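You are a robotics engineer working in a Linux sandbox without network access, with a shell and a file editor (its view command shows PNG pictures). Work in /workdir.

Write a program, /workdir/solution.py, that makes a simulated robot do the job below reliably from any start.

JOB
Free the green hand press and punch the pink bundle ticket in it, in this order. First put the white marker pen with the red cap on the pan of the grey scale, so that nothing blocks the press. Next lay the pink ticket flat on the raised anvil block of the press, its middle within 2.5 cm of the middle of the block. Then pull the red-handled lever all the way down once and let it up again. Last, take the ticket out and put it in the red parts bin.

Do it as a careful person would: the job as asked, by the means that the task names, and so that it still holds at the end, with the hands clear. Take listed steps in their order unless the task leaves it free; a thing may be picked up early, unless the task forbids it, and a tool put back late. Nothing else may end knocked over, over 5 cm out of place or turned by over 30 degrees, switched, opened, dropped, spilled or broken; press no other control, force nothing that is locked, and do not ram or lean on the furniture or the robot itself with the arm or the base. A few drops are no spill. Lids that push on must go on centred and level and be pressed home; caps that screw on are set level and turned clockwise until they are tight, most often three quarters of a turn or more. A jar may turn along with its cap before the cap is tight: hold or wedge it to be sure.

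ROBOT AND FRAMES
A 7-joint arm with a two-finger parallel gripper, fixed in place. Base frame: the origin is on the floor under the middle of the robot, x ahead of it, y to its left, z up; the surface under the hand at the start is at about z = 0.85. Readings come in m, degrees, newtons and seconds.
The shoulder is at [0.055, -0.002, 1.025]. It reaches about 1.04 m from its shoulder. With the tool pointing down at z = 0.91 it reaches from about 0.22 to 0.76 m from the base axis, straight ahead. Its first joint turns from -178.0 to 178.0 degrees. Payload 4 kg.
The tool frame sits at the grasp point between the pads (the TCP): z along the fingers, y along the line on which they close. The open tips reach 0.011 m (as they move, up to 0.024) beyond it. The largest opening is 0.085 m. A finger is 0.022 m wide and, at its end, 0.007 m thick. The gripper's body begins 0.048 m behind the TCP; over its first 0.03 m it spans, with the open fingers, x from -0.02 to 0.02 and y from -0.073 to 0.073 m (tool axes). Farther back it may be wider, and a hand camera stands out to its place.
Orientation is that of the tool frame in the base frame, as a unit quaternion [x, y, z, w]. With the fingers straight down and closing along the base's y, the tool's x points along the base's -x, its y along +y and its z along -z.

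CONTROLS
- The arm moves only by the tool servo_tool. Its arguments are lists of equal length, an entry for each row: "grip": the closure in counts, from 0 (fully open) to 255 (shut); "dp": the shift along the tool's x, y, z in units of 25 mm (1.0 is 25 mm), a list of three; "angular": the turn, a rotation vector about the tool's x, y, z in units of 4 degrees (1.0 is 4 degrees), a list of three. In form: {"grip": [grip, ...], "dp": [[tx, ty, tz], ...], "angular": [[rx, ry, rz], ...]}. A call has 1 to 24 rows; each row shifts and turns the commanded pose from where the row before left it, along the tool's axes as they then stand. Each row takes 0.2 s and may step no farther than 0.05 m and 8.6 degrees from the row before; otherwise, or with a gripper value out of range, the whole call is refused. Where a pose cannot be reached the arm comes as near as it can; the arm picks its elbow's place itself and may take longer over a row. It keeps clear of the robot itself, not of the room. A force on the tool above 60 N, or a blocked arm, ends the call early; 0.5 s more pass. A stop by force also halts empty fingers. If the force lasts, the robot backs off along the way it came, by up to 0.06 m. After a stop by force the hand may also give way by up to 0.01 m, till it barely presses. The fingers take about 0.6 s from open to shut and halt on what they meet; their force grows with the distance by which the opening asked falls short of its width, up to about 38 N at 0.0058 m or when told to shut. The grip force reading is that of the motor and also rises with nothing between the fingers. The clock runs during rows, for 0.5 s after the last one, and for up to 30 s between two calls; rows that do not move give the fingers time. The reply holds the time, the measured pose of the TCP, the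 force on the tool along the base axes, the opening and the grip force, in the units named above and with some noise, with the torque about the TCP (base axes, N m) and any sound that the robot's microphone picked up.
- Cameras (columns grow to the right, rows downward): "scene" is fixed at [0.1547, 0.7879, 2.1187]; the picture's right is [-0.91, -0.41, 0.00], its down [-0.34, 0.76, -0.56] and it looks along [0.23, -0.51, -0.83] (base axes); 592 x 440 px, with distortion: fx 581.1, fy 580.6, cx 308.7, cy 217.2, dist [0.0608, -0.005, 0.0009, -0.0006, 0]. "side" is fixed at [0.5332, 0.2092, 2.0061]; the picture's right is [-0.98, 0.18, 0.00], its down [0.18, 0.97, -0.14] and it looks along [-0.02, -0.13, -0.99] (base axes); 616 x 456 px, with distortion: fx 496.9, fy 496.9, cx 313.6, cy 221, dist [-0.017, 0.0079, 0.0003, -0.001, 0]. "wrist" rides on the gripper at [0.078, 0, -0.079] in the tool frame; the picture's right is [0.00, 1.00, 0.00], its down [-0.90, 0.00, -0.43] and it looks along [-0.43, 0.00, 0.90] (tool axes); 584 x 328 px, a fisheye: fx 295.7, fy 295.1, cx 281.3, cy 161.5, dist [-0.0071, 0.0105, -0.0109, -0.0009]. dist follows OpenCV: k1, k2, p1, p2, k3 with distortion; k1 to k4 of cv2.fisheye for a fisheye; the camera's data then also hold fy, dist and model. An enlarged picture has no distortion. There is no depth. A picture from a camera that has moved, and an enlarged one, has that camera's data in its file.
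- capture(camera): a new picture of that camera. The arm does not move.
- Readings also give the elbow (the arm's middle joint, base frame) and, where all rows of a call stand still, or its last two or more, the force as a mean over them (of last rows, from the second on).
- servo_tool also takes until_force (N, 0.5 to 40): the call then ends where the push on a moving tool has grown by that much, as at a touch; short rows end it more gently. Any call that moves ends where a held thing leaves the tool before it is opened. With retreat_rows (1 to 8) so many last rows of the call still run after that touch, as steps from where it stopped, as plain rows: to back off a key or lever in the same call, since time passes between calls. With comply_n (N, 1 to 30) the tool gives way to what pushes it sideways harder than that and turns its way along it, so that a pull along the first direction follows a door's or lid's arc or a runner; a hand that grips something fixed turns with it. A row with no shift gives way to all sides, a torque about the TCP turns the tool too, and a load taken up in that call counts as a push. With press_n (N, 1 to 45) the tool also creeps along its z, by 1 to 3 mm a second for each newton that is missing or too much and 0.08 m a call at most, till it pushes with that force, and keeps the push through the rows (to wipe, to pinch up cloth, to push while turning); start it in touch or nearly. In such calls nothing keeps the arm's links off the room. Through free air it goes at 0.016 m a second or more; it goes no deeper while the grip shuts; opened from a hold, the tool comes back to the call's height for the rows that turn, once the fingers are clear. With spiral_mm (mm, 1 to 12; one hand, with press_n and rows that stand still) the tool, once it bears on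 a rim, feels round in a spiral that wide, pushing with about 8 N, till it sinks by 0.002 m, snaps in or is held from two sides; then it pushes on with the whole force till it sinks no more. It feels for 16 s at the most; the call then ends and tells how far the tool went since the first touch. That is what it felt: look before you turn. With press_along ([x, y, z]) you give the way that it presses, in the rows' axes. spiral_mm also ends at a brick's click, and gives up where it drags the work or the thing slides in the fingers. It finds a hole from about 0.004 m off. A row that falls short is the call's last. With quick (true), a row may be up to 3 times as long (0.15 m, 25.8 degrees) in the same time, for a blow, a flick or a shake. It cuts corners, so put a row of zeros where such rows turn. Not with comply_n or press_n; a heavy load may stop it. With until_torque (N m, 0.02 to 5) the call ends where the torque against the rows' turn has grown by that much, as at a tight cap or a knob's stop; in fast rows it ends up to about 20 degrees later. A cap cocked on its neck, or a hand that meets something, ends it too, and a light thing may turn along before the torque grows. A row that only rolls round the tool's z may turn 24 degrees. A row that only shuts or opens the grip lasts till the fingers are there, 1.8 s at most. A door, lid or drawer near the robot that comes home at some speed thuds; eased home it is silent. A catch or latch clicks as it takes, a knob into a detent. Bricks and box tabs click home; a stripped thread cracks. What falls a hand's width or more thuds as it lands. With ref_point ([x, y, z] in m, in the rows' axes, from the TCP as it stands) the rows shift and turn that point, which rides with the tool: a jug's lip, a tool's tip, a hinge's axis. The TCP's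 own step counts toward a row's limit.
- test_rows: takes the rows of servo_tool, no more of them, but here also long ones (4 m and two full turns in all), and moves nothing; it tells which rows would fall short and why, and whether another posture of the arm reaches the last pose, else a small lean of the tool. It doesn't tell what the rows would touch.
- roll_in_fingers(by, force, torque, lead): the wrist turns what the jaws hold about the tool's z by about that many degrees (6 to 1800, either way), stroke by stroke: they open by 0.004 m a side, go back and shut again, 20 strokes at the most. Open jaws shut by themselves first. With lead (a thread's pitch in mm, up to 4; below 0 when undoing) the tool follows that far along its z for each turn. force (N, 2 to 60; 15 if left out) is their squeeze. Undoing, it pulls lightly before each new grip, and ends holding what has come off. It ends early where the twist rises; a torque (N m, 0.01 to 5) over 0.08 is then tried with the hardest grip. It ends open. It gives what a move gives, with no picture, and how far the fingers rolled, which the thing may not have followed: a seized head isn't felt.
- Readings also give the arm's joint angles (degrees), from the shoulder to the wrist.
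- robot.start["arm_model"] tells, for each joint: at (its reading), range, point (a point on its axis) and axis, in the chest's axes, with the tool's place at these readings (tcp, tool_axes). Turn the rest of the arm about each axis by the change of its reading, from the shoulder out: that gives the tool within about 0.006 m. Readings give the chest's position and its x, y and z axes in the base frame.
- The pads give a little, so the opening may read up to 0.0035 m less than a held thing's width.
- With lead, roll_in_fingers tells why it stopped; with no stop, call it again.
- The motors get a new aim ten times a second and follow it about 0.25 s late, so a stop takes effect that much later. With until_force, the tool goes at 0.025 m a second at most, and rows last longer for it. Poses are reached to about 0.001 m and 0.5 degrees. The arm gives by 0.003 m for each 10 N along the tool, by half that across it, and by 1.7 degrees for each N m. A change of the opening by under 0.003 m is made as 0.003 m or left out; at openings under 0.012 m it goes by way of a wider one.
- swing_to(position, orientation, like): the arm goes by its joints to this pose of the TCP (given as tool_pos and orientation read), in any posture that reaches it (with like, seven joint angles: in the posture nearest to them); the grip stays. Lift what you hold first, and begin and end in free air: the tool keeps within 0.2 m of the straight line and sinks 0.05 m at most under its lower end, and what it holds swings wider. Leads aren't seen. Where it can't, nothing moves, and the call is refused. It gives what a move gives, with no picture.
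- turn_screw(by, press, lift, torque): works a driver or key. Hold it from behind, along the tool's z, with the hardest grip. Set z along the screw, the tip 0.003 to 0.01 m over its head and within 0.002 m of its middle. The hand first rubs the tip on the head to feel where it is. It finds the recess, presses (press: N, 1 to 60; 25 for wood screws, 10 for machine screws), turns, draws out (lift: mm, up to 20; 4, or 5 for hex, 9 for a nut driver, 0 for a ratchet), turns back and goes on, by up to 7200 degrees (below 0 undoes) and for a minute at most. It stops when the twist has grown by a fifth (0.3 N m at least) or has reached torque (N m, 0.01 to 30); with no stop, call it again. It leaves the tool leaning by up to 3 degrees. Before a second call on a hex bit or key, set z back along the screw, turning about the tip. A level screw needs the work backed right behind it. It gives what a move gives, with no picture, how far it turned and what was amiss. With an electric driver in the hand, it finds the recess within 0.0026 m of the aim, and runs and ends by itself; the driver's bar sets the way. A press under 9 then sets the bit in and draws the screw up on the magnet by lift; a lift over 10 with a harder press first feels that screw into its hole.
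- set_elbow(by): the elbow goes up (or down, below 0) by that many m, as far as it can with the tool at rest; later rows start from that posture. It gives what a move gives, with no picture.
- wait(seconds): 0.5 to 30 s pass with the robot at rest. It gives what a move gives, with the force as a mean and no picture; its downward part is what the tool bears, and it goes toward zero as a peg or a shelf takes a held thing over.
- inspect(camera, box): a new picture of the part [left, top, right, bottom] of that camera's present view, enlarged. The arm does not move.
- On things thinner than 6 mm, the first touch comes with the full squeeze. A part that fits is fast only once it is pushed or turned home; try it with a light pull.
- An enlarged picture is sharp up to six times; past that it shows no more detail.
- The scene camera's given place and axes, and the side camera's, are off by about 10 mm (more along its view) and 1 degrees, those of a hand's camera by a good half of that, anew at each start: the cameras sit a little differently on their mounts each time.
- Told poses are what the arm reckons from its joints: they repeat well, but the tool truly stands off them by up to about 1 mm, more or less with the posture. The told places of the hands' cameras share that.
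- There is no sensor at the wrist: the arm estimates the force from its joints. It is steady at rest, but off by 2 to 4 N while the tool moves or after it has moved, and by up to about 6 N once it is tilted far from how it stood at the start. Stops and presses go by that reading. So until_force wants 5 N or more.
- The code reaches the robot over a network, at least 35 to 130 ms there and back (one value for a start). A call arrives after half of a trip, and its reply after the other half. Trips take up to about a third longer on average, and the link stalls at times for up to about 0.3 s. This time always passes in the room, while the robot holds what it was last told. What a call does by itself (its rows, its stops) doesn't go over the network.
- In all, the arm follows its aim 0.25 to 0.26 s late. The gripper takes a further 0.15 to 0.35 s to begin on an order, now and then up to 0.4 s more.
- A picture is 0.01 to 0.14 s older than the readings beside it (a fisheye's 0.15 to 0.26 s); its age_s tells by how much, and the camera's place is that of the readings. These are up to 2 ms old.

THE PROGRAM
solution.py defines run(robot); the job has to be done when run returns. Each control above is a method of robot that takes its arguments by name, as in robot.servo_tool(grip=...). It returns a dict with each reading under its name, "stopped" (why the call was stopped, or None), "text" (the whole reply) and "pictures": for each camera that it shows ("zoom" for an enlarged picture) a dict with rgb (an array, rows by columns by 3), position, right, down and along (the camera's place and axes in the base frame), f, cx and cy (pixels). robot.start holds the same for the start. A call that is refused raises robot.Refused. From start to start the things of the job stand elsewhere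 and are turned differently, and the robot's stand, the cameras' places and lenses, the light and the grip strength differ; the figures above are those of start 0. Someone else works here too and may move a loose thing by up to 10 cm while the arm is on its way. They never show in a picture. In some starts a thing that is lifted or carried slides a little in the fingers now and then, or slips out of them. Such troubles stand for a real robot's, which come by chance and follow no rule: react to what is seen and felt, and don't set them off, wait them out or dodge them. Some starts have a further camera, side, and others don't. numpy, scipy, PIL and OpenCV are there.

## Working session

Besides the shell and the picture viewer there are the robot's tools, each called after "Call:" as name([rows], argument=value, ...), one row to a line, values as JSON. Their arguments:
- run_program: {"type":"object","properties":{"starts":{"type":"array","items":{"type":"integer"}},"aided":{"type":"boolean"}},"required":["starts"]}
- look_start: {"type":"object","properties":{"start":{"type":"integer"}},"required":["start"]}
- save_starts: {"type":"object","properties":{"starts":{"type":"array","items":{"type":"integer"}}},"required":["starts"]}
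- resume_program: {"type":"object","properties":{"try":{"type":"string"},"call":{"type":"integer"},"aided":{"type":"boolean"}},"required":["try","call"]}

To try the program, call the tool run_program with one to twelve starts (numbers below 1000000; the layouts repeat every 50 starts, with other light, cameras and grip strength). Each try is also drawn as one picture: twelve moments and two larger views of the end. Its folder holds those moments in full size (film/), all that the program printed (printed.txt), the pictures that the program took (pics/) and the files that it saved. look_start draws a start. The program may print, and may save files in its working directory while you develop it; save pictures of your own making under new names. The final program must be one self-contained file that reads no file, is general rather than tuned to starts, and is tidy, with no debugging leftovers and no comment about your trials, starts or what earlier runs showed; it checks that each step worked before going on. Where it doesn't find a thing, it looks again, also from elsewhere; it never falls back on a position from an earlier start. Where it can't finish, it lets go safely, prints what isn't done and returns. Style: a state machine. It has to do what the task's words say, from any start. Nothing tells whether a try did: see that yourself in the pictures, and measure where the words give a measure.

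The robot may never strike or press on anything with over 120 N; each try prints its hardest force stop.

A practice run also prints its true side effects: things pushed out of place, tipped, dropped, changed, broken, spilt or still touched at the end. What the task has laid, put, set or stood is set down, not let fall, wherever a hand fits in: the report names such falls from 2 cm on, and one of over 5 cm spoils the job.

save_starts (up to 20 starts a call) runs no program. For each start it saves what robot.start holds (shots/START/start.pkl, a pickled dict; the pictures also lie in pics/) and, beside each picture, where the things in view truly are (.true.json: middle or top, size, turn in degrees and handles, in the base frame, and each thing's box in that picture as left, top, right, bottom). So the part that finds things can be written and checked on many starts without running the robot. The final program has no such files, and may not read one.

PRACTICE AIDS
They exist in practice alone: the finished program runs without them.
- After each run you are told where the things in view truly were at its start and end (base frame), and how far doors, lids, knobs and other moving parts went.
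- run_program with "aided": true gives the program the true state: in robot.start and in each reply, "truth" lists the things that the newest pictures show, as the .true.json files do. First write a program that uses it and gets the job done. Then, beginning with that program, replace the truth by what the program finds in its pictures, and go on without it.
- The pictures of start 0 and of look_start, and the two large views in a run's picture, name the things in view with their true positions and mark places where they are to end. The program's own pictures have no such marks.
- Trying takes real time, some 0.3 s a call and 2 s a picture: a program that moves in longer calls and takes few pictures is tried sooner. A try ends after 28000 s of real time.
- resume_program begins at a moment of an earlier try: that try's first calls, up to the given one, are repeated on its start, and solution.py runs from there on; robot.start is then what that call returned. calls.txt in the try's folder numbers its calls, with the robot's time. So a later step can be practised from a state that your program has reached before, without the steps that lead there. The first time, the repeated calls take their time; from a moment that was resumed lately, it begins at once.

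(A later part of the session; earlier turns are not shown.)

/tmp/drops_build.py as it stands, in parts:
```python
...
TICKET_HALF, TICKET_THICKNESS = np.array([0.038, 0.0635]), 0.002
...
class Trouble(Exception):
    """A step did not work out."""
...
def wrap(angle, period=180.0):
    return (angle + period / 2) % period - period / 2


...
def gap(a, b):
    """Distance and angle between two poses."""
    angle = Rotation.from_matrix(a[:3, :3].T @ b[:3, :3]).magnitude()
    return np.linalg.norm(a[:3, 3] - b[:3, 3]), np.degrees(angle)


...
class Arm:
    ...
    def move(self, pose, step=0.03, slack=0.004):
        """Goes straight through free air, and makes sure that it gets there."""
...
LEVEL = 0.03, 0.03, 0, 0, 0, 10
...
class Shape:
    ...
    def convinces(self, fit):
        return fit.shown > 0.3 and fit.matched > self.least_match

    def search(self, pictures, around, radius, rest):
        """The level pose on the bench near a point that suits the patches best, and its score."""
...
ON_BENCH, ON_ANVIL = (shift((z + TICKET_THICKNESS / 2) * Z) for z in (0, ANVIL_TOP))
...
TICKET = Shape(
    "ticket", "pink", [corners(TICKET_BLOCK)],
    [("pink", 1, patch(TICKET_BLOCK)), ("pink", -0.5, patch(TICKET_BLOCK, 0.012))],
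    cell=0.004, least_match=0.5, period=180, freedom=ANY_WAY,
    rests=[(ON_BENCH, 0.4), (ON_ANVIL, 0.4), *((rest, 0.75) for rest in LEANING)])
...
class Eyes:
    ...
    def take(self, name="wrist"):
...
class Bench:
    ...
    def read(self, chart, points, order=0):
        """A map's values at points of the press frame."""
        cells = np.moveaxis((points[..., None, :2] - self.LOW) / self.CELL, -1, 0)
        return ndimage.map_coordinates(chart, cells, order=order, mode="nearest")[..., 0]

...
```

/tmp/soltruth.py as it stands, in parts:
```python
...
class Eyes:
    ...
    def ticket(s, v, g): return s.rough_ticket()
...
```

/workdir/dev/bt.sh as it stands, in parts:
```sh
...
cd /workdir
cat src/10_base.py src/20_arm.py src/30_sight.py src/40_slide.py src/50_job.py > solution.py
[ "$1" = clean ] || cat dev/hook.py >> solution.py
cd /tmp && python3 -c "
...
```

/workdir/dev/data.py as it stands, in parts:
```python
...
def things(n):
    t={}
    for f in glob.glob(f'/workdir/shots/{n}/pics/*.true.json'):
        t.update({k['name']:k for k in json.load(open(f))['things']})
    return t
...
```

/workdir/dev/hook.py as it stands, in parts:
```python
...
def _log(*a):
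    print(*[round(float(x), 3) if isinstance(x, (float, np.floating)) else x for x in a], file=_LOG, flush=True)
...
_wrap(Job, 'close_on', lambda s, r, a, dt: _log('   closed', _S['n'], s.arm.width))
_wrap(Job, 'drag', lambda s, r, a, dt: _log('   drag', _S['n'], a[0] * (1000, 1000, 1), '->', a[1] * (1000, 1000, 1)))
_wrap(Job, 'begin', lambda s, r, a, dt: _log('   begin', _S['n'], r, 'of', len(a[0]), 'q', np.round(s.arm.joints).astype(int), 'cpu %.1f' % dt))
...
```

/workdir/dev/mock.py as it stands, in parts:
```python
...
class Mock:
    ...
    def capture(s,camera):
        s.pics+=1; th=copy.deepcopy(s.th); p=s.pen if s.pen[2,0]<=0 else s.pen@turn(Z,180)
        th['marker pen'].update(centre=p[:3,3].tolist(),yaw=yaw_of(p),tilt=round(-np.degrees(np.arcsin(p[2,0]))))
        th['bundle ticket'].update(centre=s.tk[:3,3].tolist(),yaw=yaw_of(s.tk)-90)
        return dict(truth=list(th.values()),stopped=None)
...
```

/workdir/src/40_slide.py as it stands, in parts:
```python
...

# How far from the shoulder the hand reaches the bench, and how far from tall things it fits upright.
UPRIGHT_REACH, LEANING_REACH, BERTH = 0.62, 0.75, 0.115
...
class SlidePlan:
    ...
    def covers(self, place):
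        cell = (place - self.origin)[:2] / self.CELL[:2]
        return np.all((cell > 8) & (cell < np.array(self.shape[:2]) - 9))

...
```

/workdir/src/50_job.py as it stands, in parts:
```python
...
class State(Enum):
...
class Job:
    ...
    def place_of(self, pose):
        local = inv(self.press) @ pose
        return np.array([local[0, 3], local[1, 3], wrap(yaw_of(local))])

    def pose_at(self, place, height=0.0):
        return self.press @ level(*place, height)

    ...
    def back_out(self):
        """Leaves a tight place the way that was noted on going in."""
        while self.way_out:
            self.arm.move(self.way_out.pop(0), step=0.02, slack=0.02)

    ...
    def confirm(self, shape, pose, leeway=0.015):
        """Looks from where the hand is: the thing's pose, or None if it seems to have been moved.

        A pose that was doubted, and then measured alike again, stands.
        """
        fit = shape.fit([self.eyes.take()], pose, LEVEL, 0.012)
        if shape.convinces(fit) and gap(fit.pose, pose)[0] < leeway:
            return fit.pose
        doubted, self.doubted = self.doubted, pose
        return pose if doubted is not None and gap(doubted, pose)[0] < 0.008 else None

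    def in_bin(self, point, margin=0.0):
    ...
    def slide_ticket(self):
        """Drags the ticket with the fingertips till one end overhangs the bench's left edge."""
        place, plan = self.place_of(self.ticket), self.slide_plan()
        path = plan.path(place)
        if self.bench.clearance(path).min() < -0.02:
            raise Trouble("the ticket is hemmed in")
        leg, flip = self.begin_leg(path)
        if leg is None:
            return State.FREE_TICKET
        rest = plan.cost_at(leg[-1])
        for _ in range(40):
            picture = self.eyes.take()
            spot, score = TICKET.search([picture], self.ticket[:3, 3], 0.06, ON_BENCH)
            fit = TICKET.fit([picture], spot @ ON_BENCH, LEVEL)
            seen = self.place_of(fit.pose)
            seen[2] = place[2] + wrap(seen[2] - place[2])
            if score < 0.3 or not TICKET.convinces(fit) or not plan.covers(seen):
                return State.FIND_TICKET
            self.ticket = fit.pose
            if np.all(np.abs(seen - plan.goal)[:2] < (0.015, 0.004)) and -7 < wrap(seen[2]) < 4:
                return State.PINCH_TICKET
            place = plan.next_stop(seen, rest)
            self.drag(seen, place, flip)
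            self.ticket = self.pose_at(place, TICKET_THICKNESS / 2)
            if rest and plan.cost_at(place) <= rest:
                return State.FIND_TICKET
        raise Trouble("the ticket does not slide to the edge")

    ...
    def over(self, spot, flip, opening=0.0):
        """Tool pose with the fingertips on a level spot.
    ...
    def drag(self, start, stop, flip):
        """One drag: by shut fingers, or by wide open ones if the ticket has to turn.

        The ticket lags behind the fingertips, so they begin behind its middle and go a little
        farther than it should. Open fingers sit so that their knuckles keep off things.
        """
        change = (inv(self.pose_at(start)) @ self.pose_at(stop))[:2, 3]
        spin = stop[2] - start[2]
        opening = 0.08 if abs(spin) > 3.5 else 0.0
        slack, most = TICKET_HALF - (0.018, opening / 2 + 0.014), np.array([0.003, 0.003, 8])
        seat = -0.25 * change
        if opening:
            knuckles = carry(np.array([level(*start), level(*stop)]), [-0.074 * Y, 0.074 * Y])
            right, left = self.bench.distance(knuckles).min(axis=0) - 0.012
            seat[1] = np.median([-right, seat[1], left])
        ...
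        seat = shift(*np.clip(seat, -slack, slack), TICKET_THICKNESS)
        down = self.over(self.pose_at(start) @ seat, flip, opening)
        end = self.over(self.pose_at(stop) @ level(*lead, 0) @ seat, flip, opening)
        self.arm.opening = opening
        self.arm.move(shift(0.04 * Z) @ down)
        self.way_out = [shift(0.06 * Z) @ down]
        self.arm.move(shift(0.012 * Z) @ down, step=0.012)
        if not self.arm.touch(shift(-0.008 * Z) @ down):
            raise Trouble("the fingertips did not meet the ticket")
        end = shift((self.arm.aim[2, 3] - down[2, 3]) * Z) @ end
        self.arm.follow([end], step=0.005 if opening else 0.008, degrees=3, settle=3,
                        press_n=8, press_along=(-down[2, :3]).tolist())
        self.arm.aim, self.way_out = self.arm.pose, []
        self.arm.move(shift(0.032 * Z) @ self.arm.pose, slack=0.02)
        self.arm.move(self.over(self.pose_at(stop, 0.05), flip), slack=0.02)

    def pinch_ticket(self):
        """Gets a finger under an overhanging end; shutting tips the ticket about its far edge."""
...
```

```bash
cd /workdir && for s in 70 77; do echo == $s; grep -B14 -A16 'TROUBLE' runs/034_start$s/log.txt | cut -c1-200; done
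```

```text
== 70
   fit ticket shown 1.0 matched 1.0 at [-177  -28    1] yaw 17 tilt 0
   touch 118 True left 8.7 F [-2.1 -2.   2.5]
   stop 120 stopped in row 2: the held thing left the tool; the commanded pose is now the measured one
   drag 122 [-177.3  -28.2   16.8] -> [-175.    19.5    0. ]
  pic 123 #142 wrist t 190.7 
   fit ticket shown 0.952 matched 0.99 at [-174   14    1] yaw -1 tilt 0
   touch 126 True left 8.1 F [ 0.4 -0.6  1.5]
   drag 130 [-173.6   14.    -1.4] -> [-175.    99.5    0. ]
  pic 131 #151 wrist t 202.2 
   fit ticket shown 0.875 matched 0.945 at [-174  101    1] yaw -0 tilt 0
STATE pinch_ticket call 131 t 202.2
   begin 136 0 of 6 q [  90   54  -18   91 -100  -96  -58] cpu 0.3
  pic 137 #158 wrist t 216.0 
   fit ticket shown 0.663 matched 1.0 at [-177   96    1] yaw 0 tilt 0
TROUBLE pinch_ticket the fingers did not get the ticket
STATE recover call 140 t 223.1
STATE find_ticket call 143 t 227.5
   begin 147 5 of 104 q [ 60   8   1  97   8  50 -18] cpu 0.2
  pic 148 #170 wrist t 239.1 
   find ticket shown 0.933 matched 1.0 at [-202   13   -2] yaw -1 tilt 1 cpu 0.1
   begin 149 5 of 104 q [ 56  -3   2 110   6  48 -14] cpu 0.2
  pic 150 #173 wrist t 241.1 
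   find ticket shown 1.0 matched 1.0 at [-202   13    0] yaw -1 tilt 0 cpu 0.1
   fit ticket shown 1.0 matched 1.0 at [-201   13    1] yaw -1 tilt 0
STATE slide_ticket call 150 t 241.1
   plan cpu 0.3
   begin 153 0 of 2 q [ 51  25   1  98  -1  57 128] cpu 0.1
  pic 154 #178 wrist t 251.5 
   fit ticket shown 0.981 matched 1.0 at [-203   16    1] yaw -1 tilt 0
   touch 157 True left 7.9 F [-0.4 -1.5  0.8]
   drag 161 [-203.3   16.3   -1.2] -> [-175.    99.5    0. ]
== 77
   fit ticket shown 1.0 matched 0.875 at [-27  10  41] yaw -180 tilt 0
STATE pull_lever call 118 t 188.2
   begin 124 1 of 2 q [-50  39  -5  91  93 -90 -28] cpu 0.6
   sound 128 heard: thud
STATE find_ticket call 133 t 225.4
   begin 139 10 of 27 q [ -6  21  -2  88   2  47 107] cpu 1.0
  pic 140 #164 wrist t 241.8 
   find ticket shown 1.0 matched 0.913 at [-25  12  41] yaw 179 tilt 2 cpu 0.2
   fit ticket shown 1.0 matched 0.875 at [-25  12  41] yaw 180 tilt 0
STATE pinch_ticket call 140 t 241.8
   begin 144 2 of 6 q [ 35  45   5  99  91  66 128] cpu 0.3
  pic 145 #170 wrist t 250.6 
   fit ticket shown 0.625 matched 0.954 at [-25   5  41] yaw 0 tilt 0
   closed 148 0.002
TROUBLE pinch_ticket the ticket is no longer in the fingers
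STATE recover call 151 t 261.5
STATE find_ticket call 152 t 263.1
   begin 157 5 of 104 q [-2 11 -3 94  1 49 -1] cpu 0.4
  pic 158 #184 wrist t 274.1 
   find ticket shown 1.0 matched 1.0 at [-163   20    2] yaw 175 tilt 1 cpu 0.1
   fit ticket shown 1.0 matched 1.0 at [-164   20    1] yaw 175 tilt 0
STATE slide_ticket call 158 t 274.1
   plan cpu 0.3
   begin 161 0 of 2 q [  1  39  -2  74   4  66 126] cpu 0.1
  pic 162 #189 wrist t 283.7 
   fit ticket shown 1.0 matched 1.0 at [-167   22    1] yaw 176 tilt 0
   touch 165 True left 8.7 F [-1.4  0.6  2. ]
   drag 169 [-166.9   21.5   -4.5] -> [-175.   101.5   -7.5]
  pic 170 #198 wrist t 294.1 
   fit ticket shown 0.885 matched 0.891 at [-173   97    1] yaw 173 tilt 0
   touch 173 True left 9.0 F [0.6 0.4 3.1]
```

View /workdir/runs/034_start72/film.png

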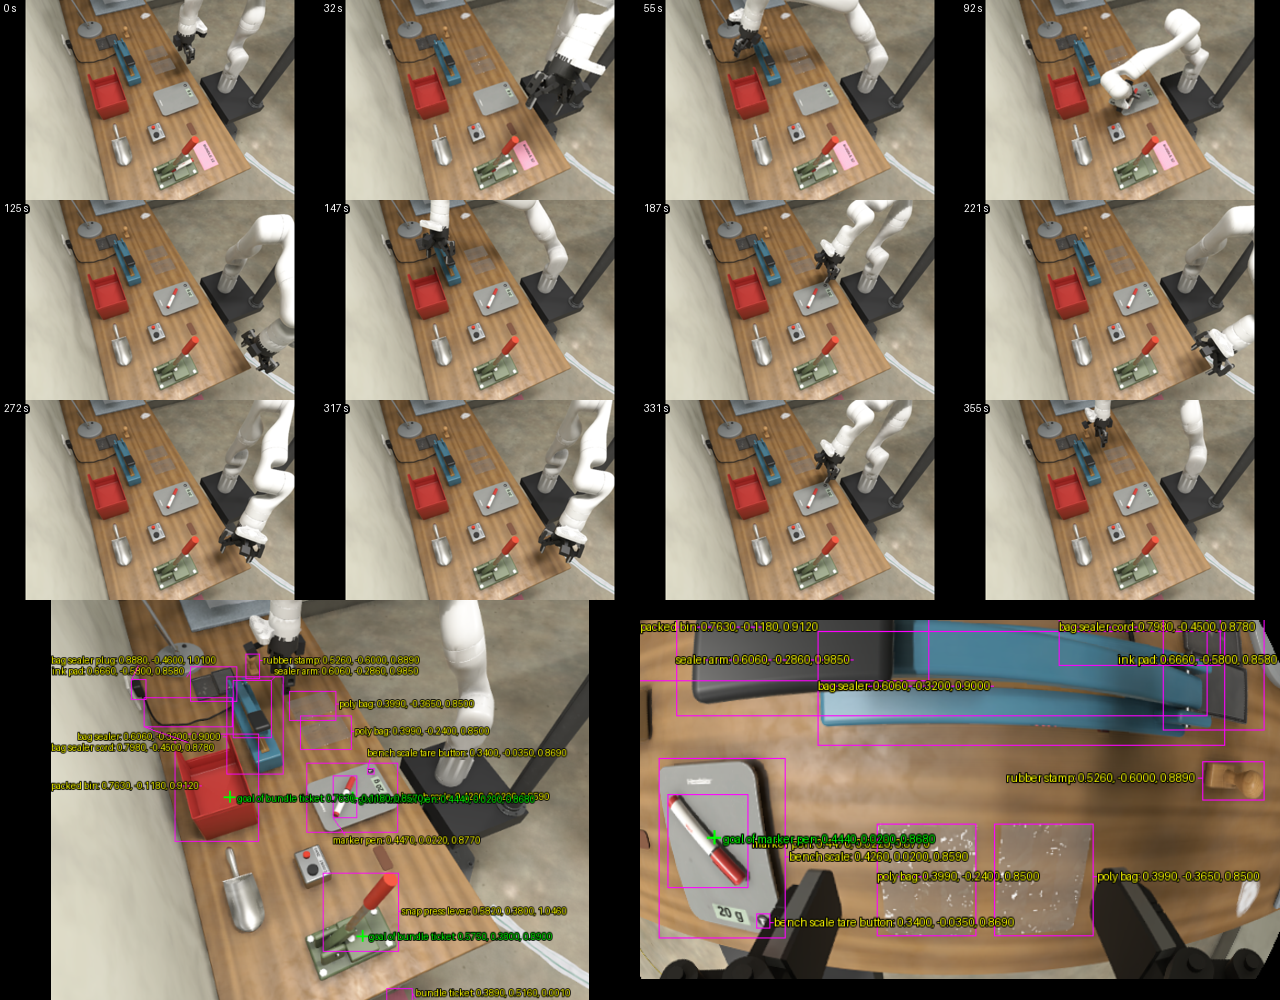

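```bash
cd /workdir && python3 -c "
from PIL import Image
d='runs/034_start72/pics/'
ims=[Image.open(d+n).convert('RGB') for n in ('060_wrist.png','065_wrist.png','071_wrist.png','062_scene.png')]
o=Image.new('RGB',(1184,770))
for i,m in enumerate(ims): o.paste(m,((i%2)*592,(i//2)*330))
o.save('/tmp/a.png')"; sed -n '50,63p' runs/034_start72/calls.txt; ls runs/034_start72/film; grep -h 'touch' runs/034_start*/log.txt | awk '{print $5}' | sort -n | tr '\n' ' '
```

```text
50 99.4 s capture
51 103.0 s swing_to
52 105.9 s swing_to
53 108.8 s swing_to
54 108.9 s capture
55 110.3 s servo_tool
56 111.5 s servo_tool
57 113.5 s servo_tool
58 117.6 s servo_tool
59 118.6 s servo_tool
60 119.3 s servo_tool
61 120.3 s servo_tool
62 120.3 s capture
63 122.2 s servo_tool
00_0s.png
01_32s.png
02_55s.png
03_92s.png
04_125s.png
05_147s.png
06_187s.png
07_221s.png
08_272s.png
09_317s.png
10_331s.png
11_355s.png
0.3 0.4 0.6 0.6 0.7 0.8 0.9 0.9 1.0 1.1 1.3 1.3 5.9 6.0 7.4 7.5 7.8 7.8 7.9 7.9 7.9 8.0 8.0 8.0 8.0 8.0 8.1 8.1 8.1 8.1 8.2 8.3 8.3 8.4 8.4 8.5 8.5 8.5 8.6 8.7 8.7 8.7 8.7 8.7 8.8 8.8 8.8 8.8 8.9 8.9 9.0 9.0 9.0 9.0 9.1 9.2 9.2 9.3 16.0 16.2 16.3 16.3 16.4 16.4 16.5 16.6 16.6 16.7 16.7 16.7 32.8 33.7 34.3 35.1 35.2 35.4 35.8 36.0 38.5 
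```

View /tmp/a.png

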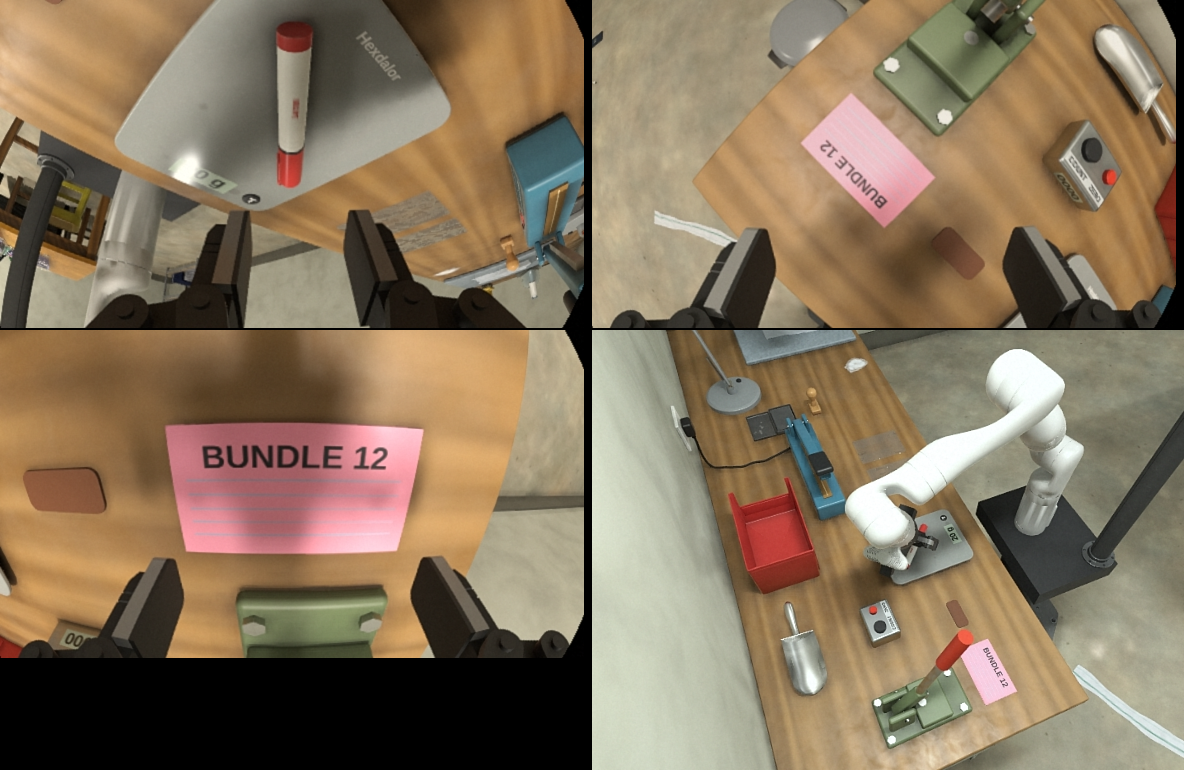

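```bash
cd /workdir && cat > solution.py <<'EOF'
def run(robot):
    for cam in ("wrist", "scene"):
        robot.capture(camera=cam)
EOF
```

```text
(no output)
```

Call:
resume_program(try="034_start72", call=57)

```text
start 72: the program ran to its end; ended at 114 s after 2 calls; force stops 0; side effects: none; picture: runs/035_start72/film.png
truly, at the start (base frame, m): marker pen middle [0.573, 0.379, 0.907], turned 1.0 degrees; bench scale pan top [0.444, 0.02, 0.868], turned -90.0 degrees; bundle ticket middle [0.428, 0.366, 0.851], turned 90.0 degrees; snap press anvil top [0.591, 0.38, 0.89], turned -90.0 degrees; snap press lever middle [0.582, 0.38, 1.046], turned to -55.0 degrees (shut -55.0, open 0.0); packed bin middle [0.763, -0.118, 0.912], turned -1.0 degrees; bench scale tare button middle [0.34, -0.035, 0.869], slid to -0.0 (shut 0.0, open 0.002); bench scale middle [0.426, 0.02, 0.859], turned -90.0 degrees; poly bag middle [0.399, -0.24, 0.85], its own corners [[0.326, -0.19, 0.85], [0.326, -0.29, 0.851], [0.466, -0.29, 0.85], [0.466, -0.19, 0.85]], 100% lying open; sealer arm middle [0.606, -0.286, 0.985], turned to -16.0 degrees (shut -16.0, open 0.0); leather tab middle [0.426, 0.22, 0.852], turned -90.0 degrees; zero key middle [0.612, 0.156, 0.897], slid to -0.0 (shut 0.0, open 0.005); count key middle [0.612, 0.199, 0.897], slid to -0.0 (shut 0.0, open 0.005); tally counter middle [0.606, 0.18, 0.871], turned -90.0 degrees; poly bag middle [0.399, -0.365, 0.85], its own corners [[0.326, -0.315, 0.85], [0.326, -0.415, 0.851], [0.466, -0.415, 0.85], [0.466, -0.315, 0.85]], 100% lying open; bag sealer middle [0.606, -0.32, 0.9], turned -90.0 degrees
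truly, at the end (base frame, m): marker pen middle [0.447, 0.022, 0.877], turned -135.0 degrees; bench scale pan top [0.444, 0.02, 0.868], turned -90.0 degrees; bundle ticket middle [0.409, 0.422, 0.851], turned 91.0 degrees; snap press anvil top [0.591, 0.38, 0.89], turned -90.0 degrees; snap press lever middle [0.582, 0.38, 1.046], turned to -55.0 degrees (shut -55.0, open 0.0); packed bin middle [0.763, -0.118, 0.912], turned -1.0 degrees; leather tab middle [0.426, 0.22, 0.852], turned -90.0 degrees; count key middle [0.612, 0.199, 0.897], slid to -0.0 (shut 0.0, open 0.005); tally counter middle [0.606, 0.18, 0.871], turned -90.0 degrees; zero key middle [0.612, 0.156, 0.897], slid to -0.0 (shut 0.0, open 0.005); bench scale middle [0.426, 0.02, 0.859], turned -90.0 degrees; bench scale tare button middle [0.34, -0.035, 0.869], slid to -0.0 (shut 0.0, open 0.002); parts scoop middle [0.786, 0.16, 0.871], turned -90.0 degrees
truly, parts that move: snap press lever turns from -55 (shut) to 0 (open) degrees: -55 at the start, -55 to -55 on the way, -55 at the end; bench scale tare button slides from 0 (shut) to 2 (open) mm: -0 at the start, -0 to -0 on the way, -0 at the end; sealer arm turns from -16 (shut) to 0 (open) degrees: -16 at the start, -16 to -16 on the way, -16 at the end; zero key slides from 0 (shut) to 5 (open) mm: -0 at the start, -0 to -0 on the way, -0 at the end; count key slides from 0 (shut) to 5 (open) mm: -0 at the start, -0 to -0 on the way, -0 at the end
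```

```bash
cd /workdir && cp -r src src_w7 && python3 - <<'EOF'
p='src/50_job.py'; s=open(p).read()
def rep(a,b):
    global s
    assert s.count(a)==1,(s.count(a),a)
    s=s.replace(a,b)
rep('''        """Looks from where the hand is: the thing's pose, or None if it seems to have been moved.

        A pose that was doubted, and then measured alike again, stands.
        """
        fit = shape.fit([self.eyes.take()], pose, LEVEL, 0.012)
        if shape.convinces(fit) and gap(fit.pose, pose)[0] < leeway:
            return fit.pose
        doubted, self.doubted = self.doubted, pose
        return pose if doubted is not None and gap(doubted, pose)[0] < 0.008 else None
''','''        """Looks from where the hand is: the thing's pose, or None if it seems to be gone."""
        fit = shape.fit([self.eyes.take()], pose, LEVEL, 0.012)
        if shape.convinces(fit) and gap(fit.pose, pose)[0] < leeway:
            return fit.pose
        return pose if self.doubted_before(pose) else None

    def doubted_before(self, pose):
        """Notes a doubt; a pose that was doubted, and then measured alike again, stands."""
        doubted, self.doubted = self.doubted, pose
        return doubted is not None and gap(doubted, pose)[0] < 0.008

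    def track(self, place):
        """Looks from where the hand is: the ticket's place on the bench near that one, or None."""
        picture = self.eyes.take()
        spot, score = TICKET.search([picture], self.pose_at(place)[:3, 3], 0.06, ON_BENCH)
        fit = TICKET.fit([picture], spot @ ON_BENCH, LEVEL)
        if score < 0.3 or not TICKET.convinces(fit):
            return None
        seen = self.place_of(fit.pose)
        seen[2] = place[2] + wrap(seen[2] - place[2])
        return seen
''')
rep('''            picture = self.eyes.take()
            spot, score = TICKET.search([picture], self.ticket[:3, 3], 0.06, ON_BENCH)
            fit = TICKET.fit([picture], spot @ ON_BENCH, LEVEL)
            seen = self.place_of(fit.pose)
            seen[2] = place[2] + wrap(seen[2] - place[2])
            if score < 0.3 or not TICKET.convinces(fit) or not plan.covers(seen):
                return State.FIND_TICKET
            self.ticket = fit.pose
''','''            seen = self.track(place)
            if seen is None or not plan.covers(seen):
                return State.FIND_TICKET
            self.ticket = self.pose_at(seen) @ ON_BENCH
''')
rep('''            self.drag(seen, place, flip)
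            self.ticket = self.pose_at(place, TICKET_THICKNESS / 2)
''','''            if not self.drag(seen, place, flip):
                return State.FIND_TICKET
            self.ticket = self.pose_at(place) @ ON_BENCH
''')
rep('''        farther than it should. Open fingers sit so that their knuckles keep off things.
        """''','''        farther than it should. Open fingers sit so that their knuckles keep off things.
        Tells whether the ticket still lay under the fingertips when they came down.
        """''')
rep('''            raise Trouble("the fingertips did not meet the ticket")
''','''            raise Trouble("the fingertips did not meet the ticket")
        seen = self.track(start)
        moved = seen is None or np.any(np.abs(seen - start) > (0.008, 0.008, 6))
        if moved and not self.doubted_before(self.pose_at(start)):
            self.back_out()
            return False
''')
rep('''        self.arm.move(self.over(self.pose_at(stop, 0.05), flip), slack=0.02)
''','''        self.arm.move(self.over(self.pose_at(stop, 0.05), flip), slack=0.02)
        return True
''')
open(p,'w').write(s)
p='src/40_slide.py'; s=open(p).read()
rep("# How far from the shoulder the hand reaches the bench, and how far from tall things it fits upright.","# How far from the shoulder the hand reaches the bench, and how near to tall things it fits upright.")
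open(p,'w').write(s)
p='dev/hook.py'; s=open(p).read()
rep("'->', a[1] * (1000, 1000, 1)))","'->', a[1] * (1000, 1000, 1), '' if r else 'MOVED'))\n_wrap(Job, 'track', lambda s, r, a, dt: _log('   track', None if r is None else (r - a[0]) * (1000, 1000, 1)))")
open(p,'w').write(s)
EOF
dev/bt.sh clean; python3 dev/lint.py; dev/bt.sh; for s in 69 76; do echo == $s; awk '/slipped/{f=1} f' runs/034_start$s/log.txt | grep -v '   fit\|touch\|plan\|  pic\|begin' | cut -c1-160; done
```

```text
built
unused run
1697 lines
built
== 69
TROUBLE bin_ticket what the hand held slipped out of the fingers
STATE recover call 173 t 284.2
STATE find_ticket call 175 t 287.5
   find ticket shown 1.0 matched 1.0 at [ 196 -569   11] yaw 13 tilt 1 cpu 0.1
STATE find_pen call 180 t 294.8
   find pen shown 1.0 matched 0.958 at [-150 -363   23] yaw 135 tilt 5 cpu 1.1
   find scale shown 1.0 matched 0.992 at [-164 -362    0] yaw 0 tilt 0 cpu 0.2
END t 300.1 calls 184 cpu 14 True True True
== 76
TROUBLE bin_ticket what the hand held slipped out of the fingers
STATE recover call 127 t 246.7
STATE find_ticket call 129 t 250.7
   find ticket shown 1.0 matched 1.0 at [ 173 -488   12] yaw 103 tilt 8 cpu 0.1
STATE find_pen call 132 t 254.4
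   find pen shown 1.0 matched 0.986 at [-152 -357   28] yaw 43 tilt 4 cpu 1.2
   find scale shown 1.0 matched 0.992 at [-168 -362    0] yaw 0 tilt 0 cpu 0.2
END t 260.3 calls 136 cpu 14 True True True
```

```bash
cd /workdir && for s in 69 76; do echo == $s; grep -B9 'slipped' runs/034_start$s/log.txt | cut -c1-200; done; grep -h -A8 'STATE bin_ticket' runs/034_start7[3458]/log.txt | grep 'touch\|begin\|stop'; grep -l 'TROUBLE bin_ticket what' runs/02[5-9]*/log.txt; sed -n '165,175p' runs/034_start69/calls.txt
```

```text
== 69
   fit ticket shown 0.644 matched 1.0 at [-30  10  41] yaw 0 tilt 0
   closed 163 0.002
STATE bin_ticket call 166 t 267.8
   carried [-120 -108  140] [-125 -183  194] q [ 60  22  -3  82  42  81 108]
   carried [-154 -184  223] [-160 -170  301] q [39 -3  0 91  2 70 61]
   begin 168 25 of 216 q [39 -3  0 91  2 70 61] cpu 1.1
  pic 170 #194 wrist t 279.3 
   fit bin shown 0.772 matched 0.855 at [ 199 -580    0] yaw 97 tilt 0
   stop 173 stopped in row 9: the held thing left the tool; the commanded pose is now the measured one
TROUBLE bin_ticket what the hand held slipped out of the fingers
== 76
STATE bin_ticket call 116 t 220.1
   carried [-139  -56  148] [-126 -114  196] q [ 77  22   0 106  68  84  70]
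   carried [-130 -114  203] [-131 -114  217] q [76 16  5 99 53 88 28]
   carried [-130 -119  238] [-133 -132  261] q [ 75  11   9  92  38  92 -13]
   carried [-142 -150  282] [-160 -170  302] q [ 74   5  13  86  24  97 -56]
   begin 120 115 of 216 q [ 74   5  13  86  24  97 -56] cpu 1.0
  pic 122 #139 wrist t 236.5 
   fit bin shown 0.819 matched 0.84 at [ 173 -475    0] yaw -179 tilt 0
   stop 127 stopped in row 5: the held thing left the tool; the commanded pose is now the measured one
TROUBLE bin_ticket what the hand held slipped out of the fingers
   begin 120 115 of 216 q [-19 -19  38 103  10  66  54] cpu 1.0
   touch 127 True left 34.3 F [-0.6  0.  -1.2]
   begin 133 4 of 104 q [-89  10   6  79  -3  66   5] cpu 0.2
   begin 115 7 of 216 q [ 59   3   9  88  25  92 -46] cpu 1.0
   touch 122 True left 35.4 F [-1.6 -0.2  2.1]
   begin 132 7 of 216 q [ 71  11   7  80  23  98 -56] cpu 0.9
   begin 167 115 of 216 q [ 16 -11 -10 101  -7  64  63] cpu 1.1
   touch 174 True left 32.8 F [ 0.5  1.6 -0.3]
runs/025_start55/log.txt
runs/025_start56/log.txt
runs/028_start62/log.txt
runs/029_start36/log.txt
165 266.1 s servo_tool
166 267.8 s servo_tool
167 272.0 s swing_to
168 275.8 s swing_to
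169 279.3 s servo_tool
170 279.4 s capture
171 280.7 s servo_tool
172 282.1 s servo_tool
173 284.2 s servo_tool
174 285.7 s servo_tool
175 287.5 s servo_tool
```

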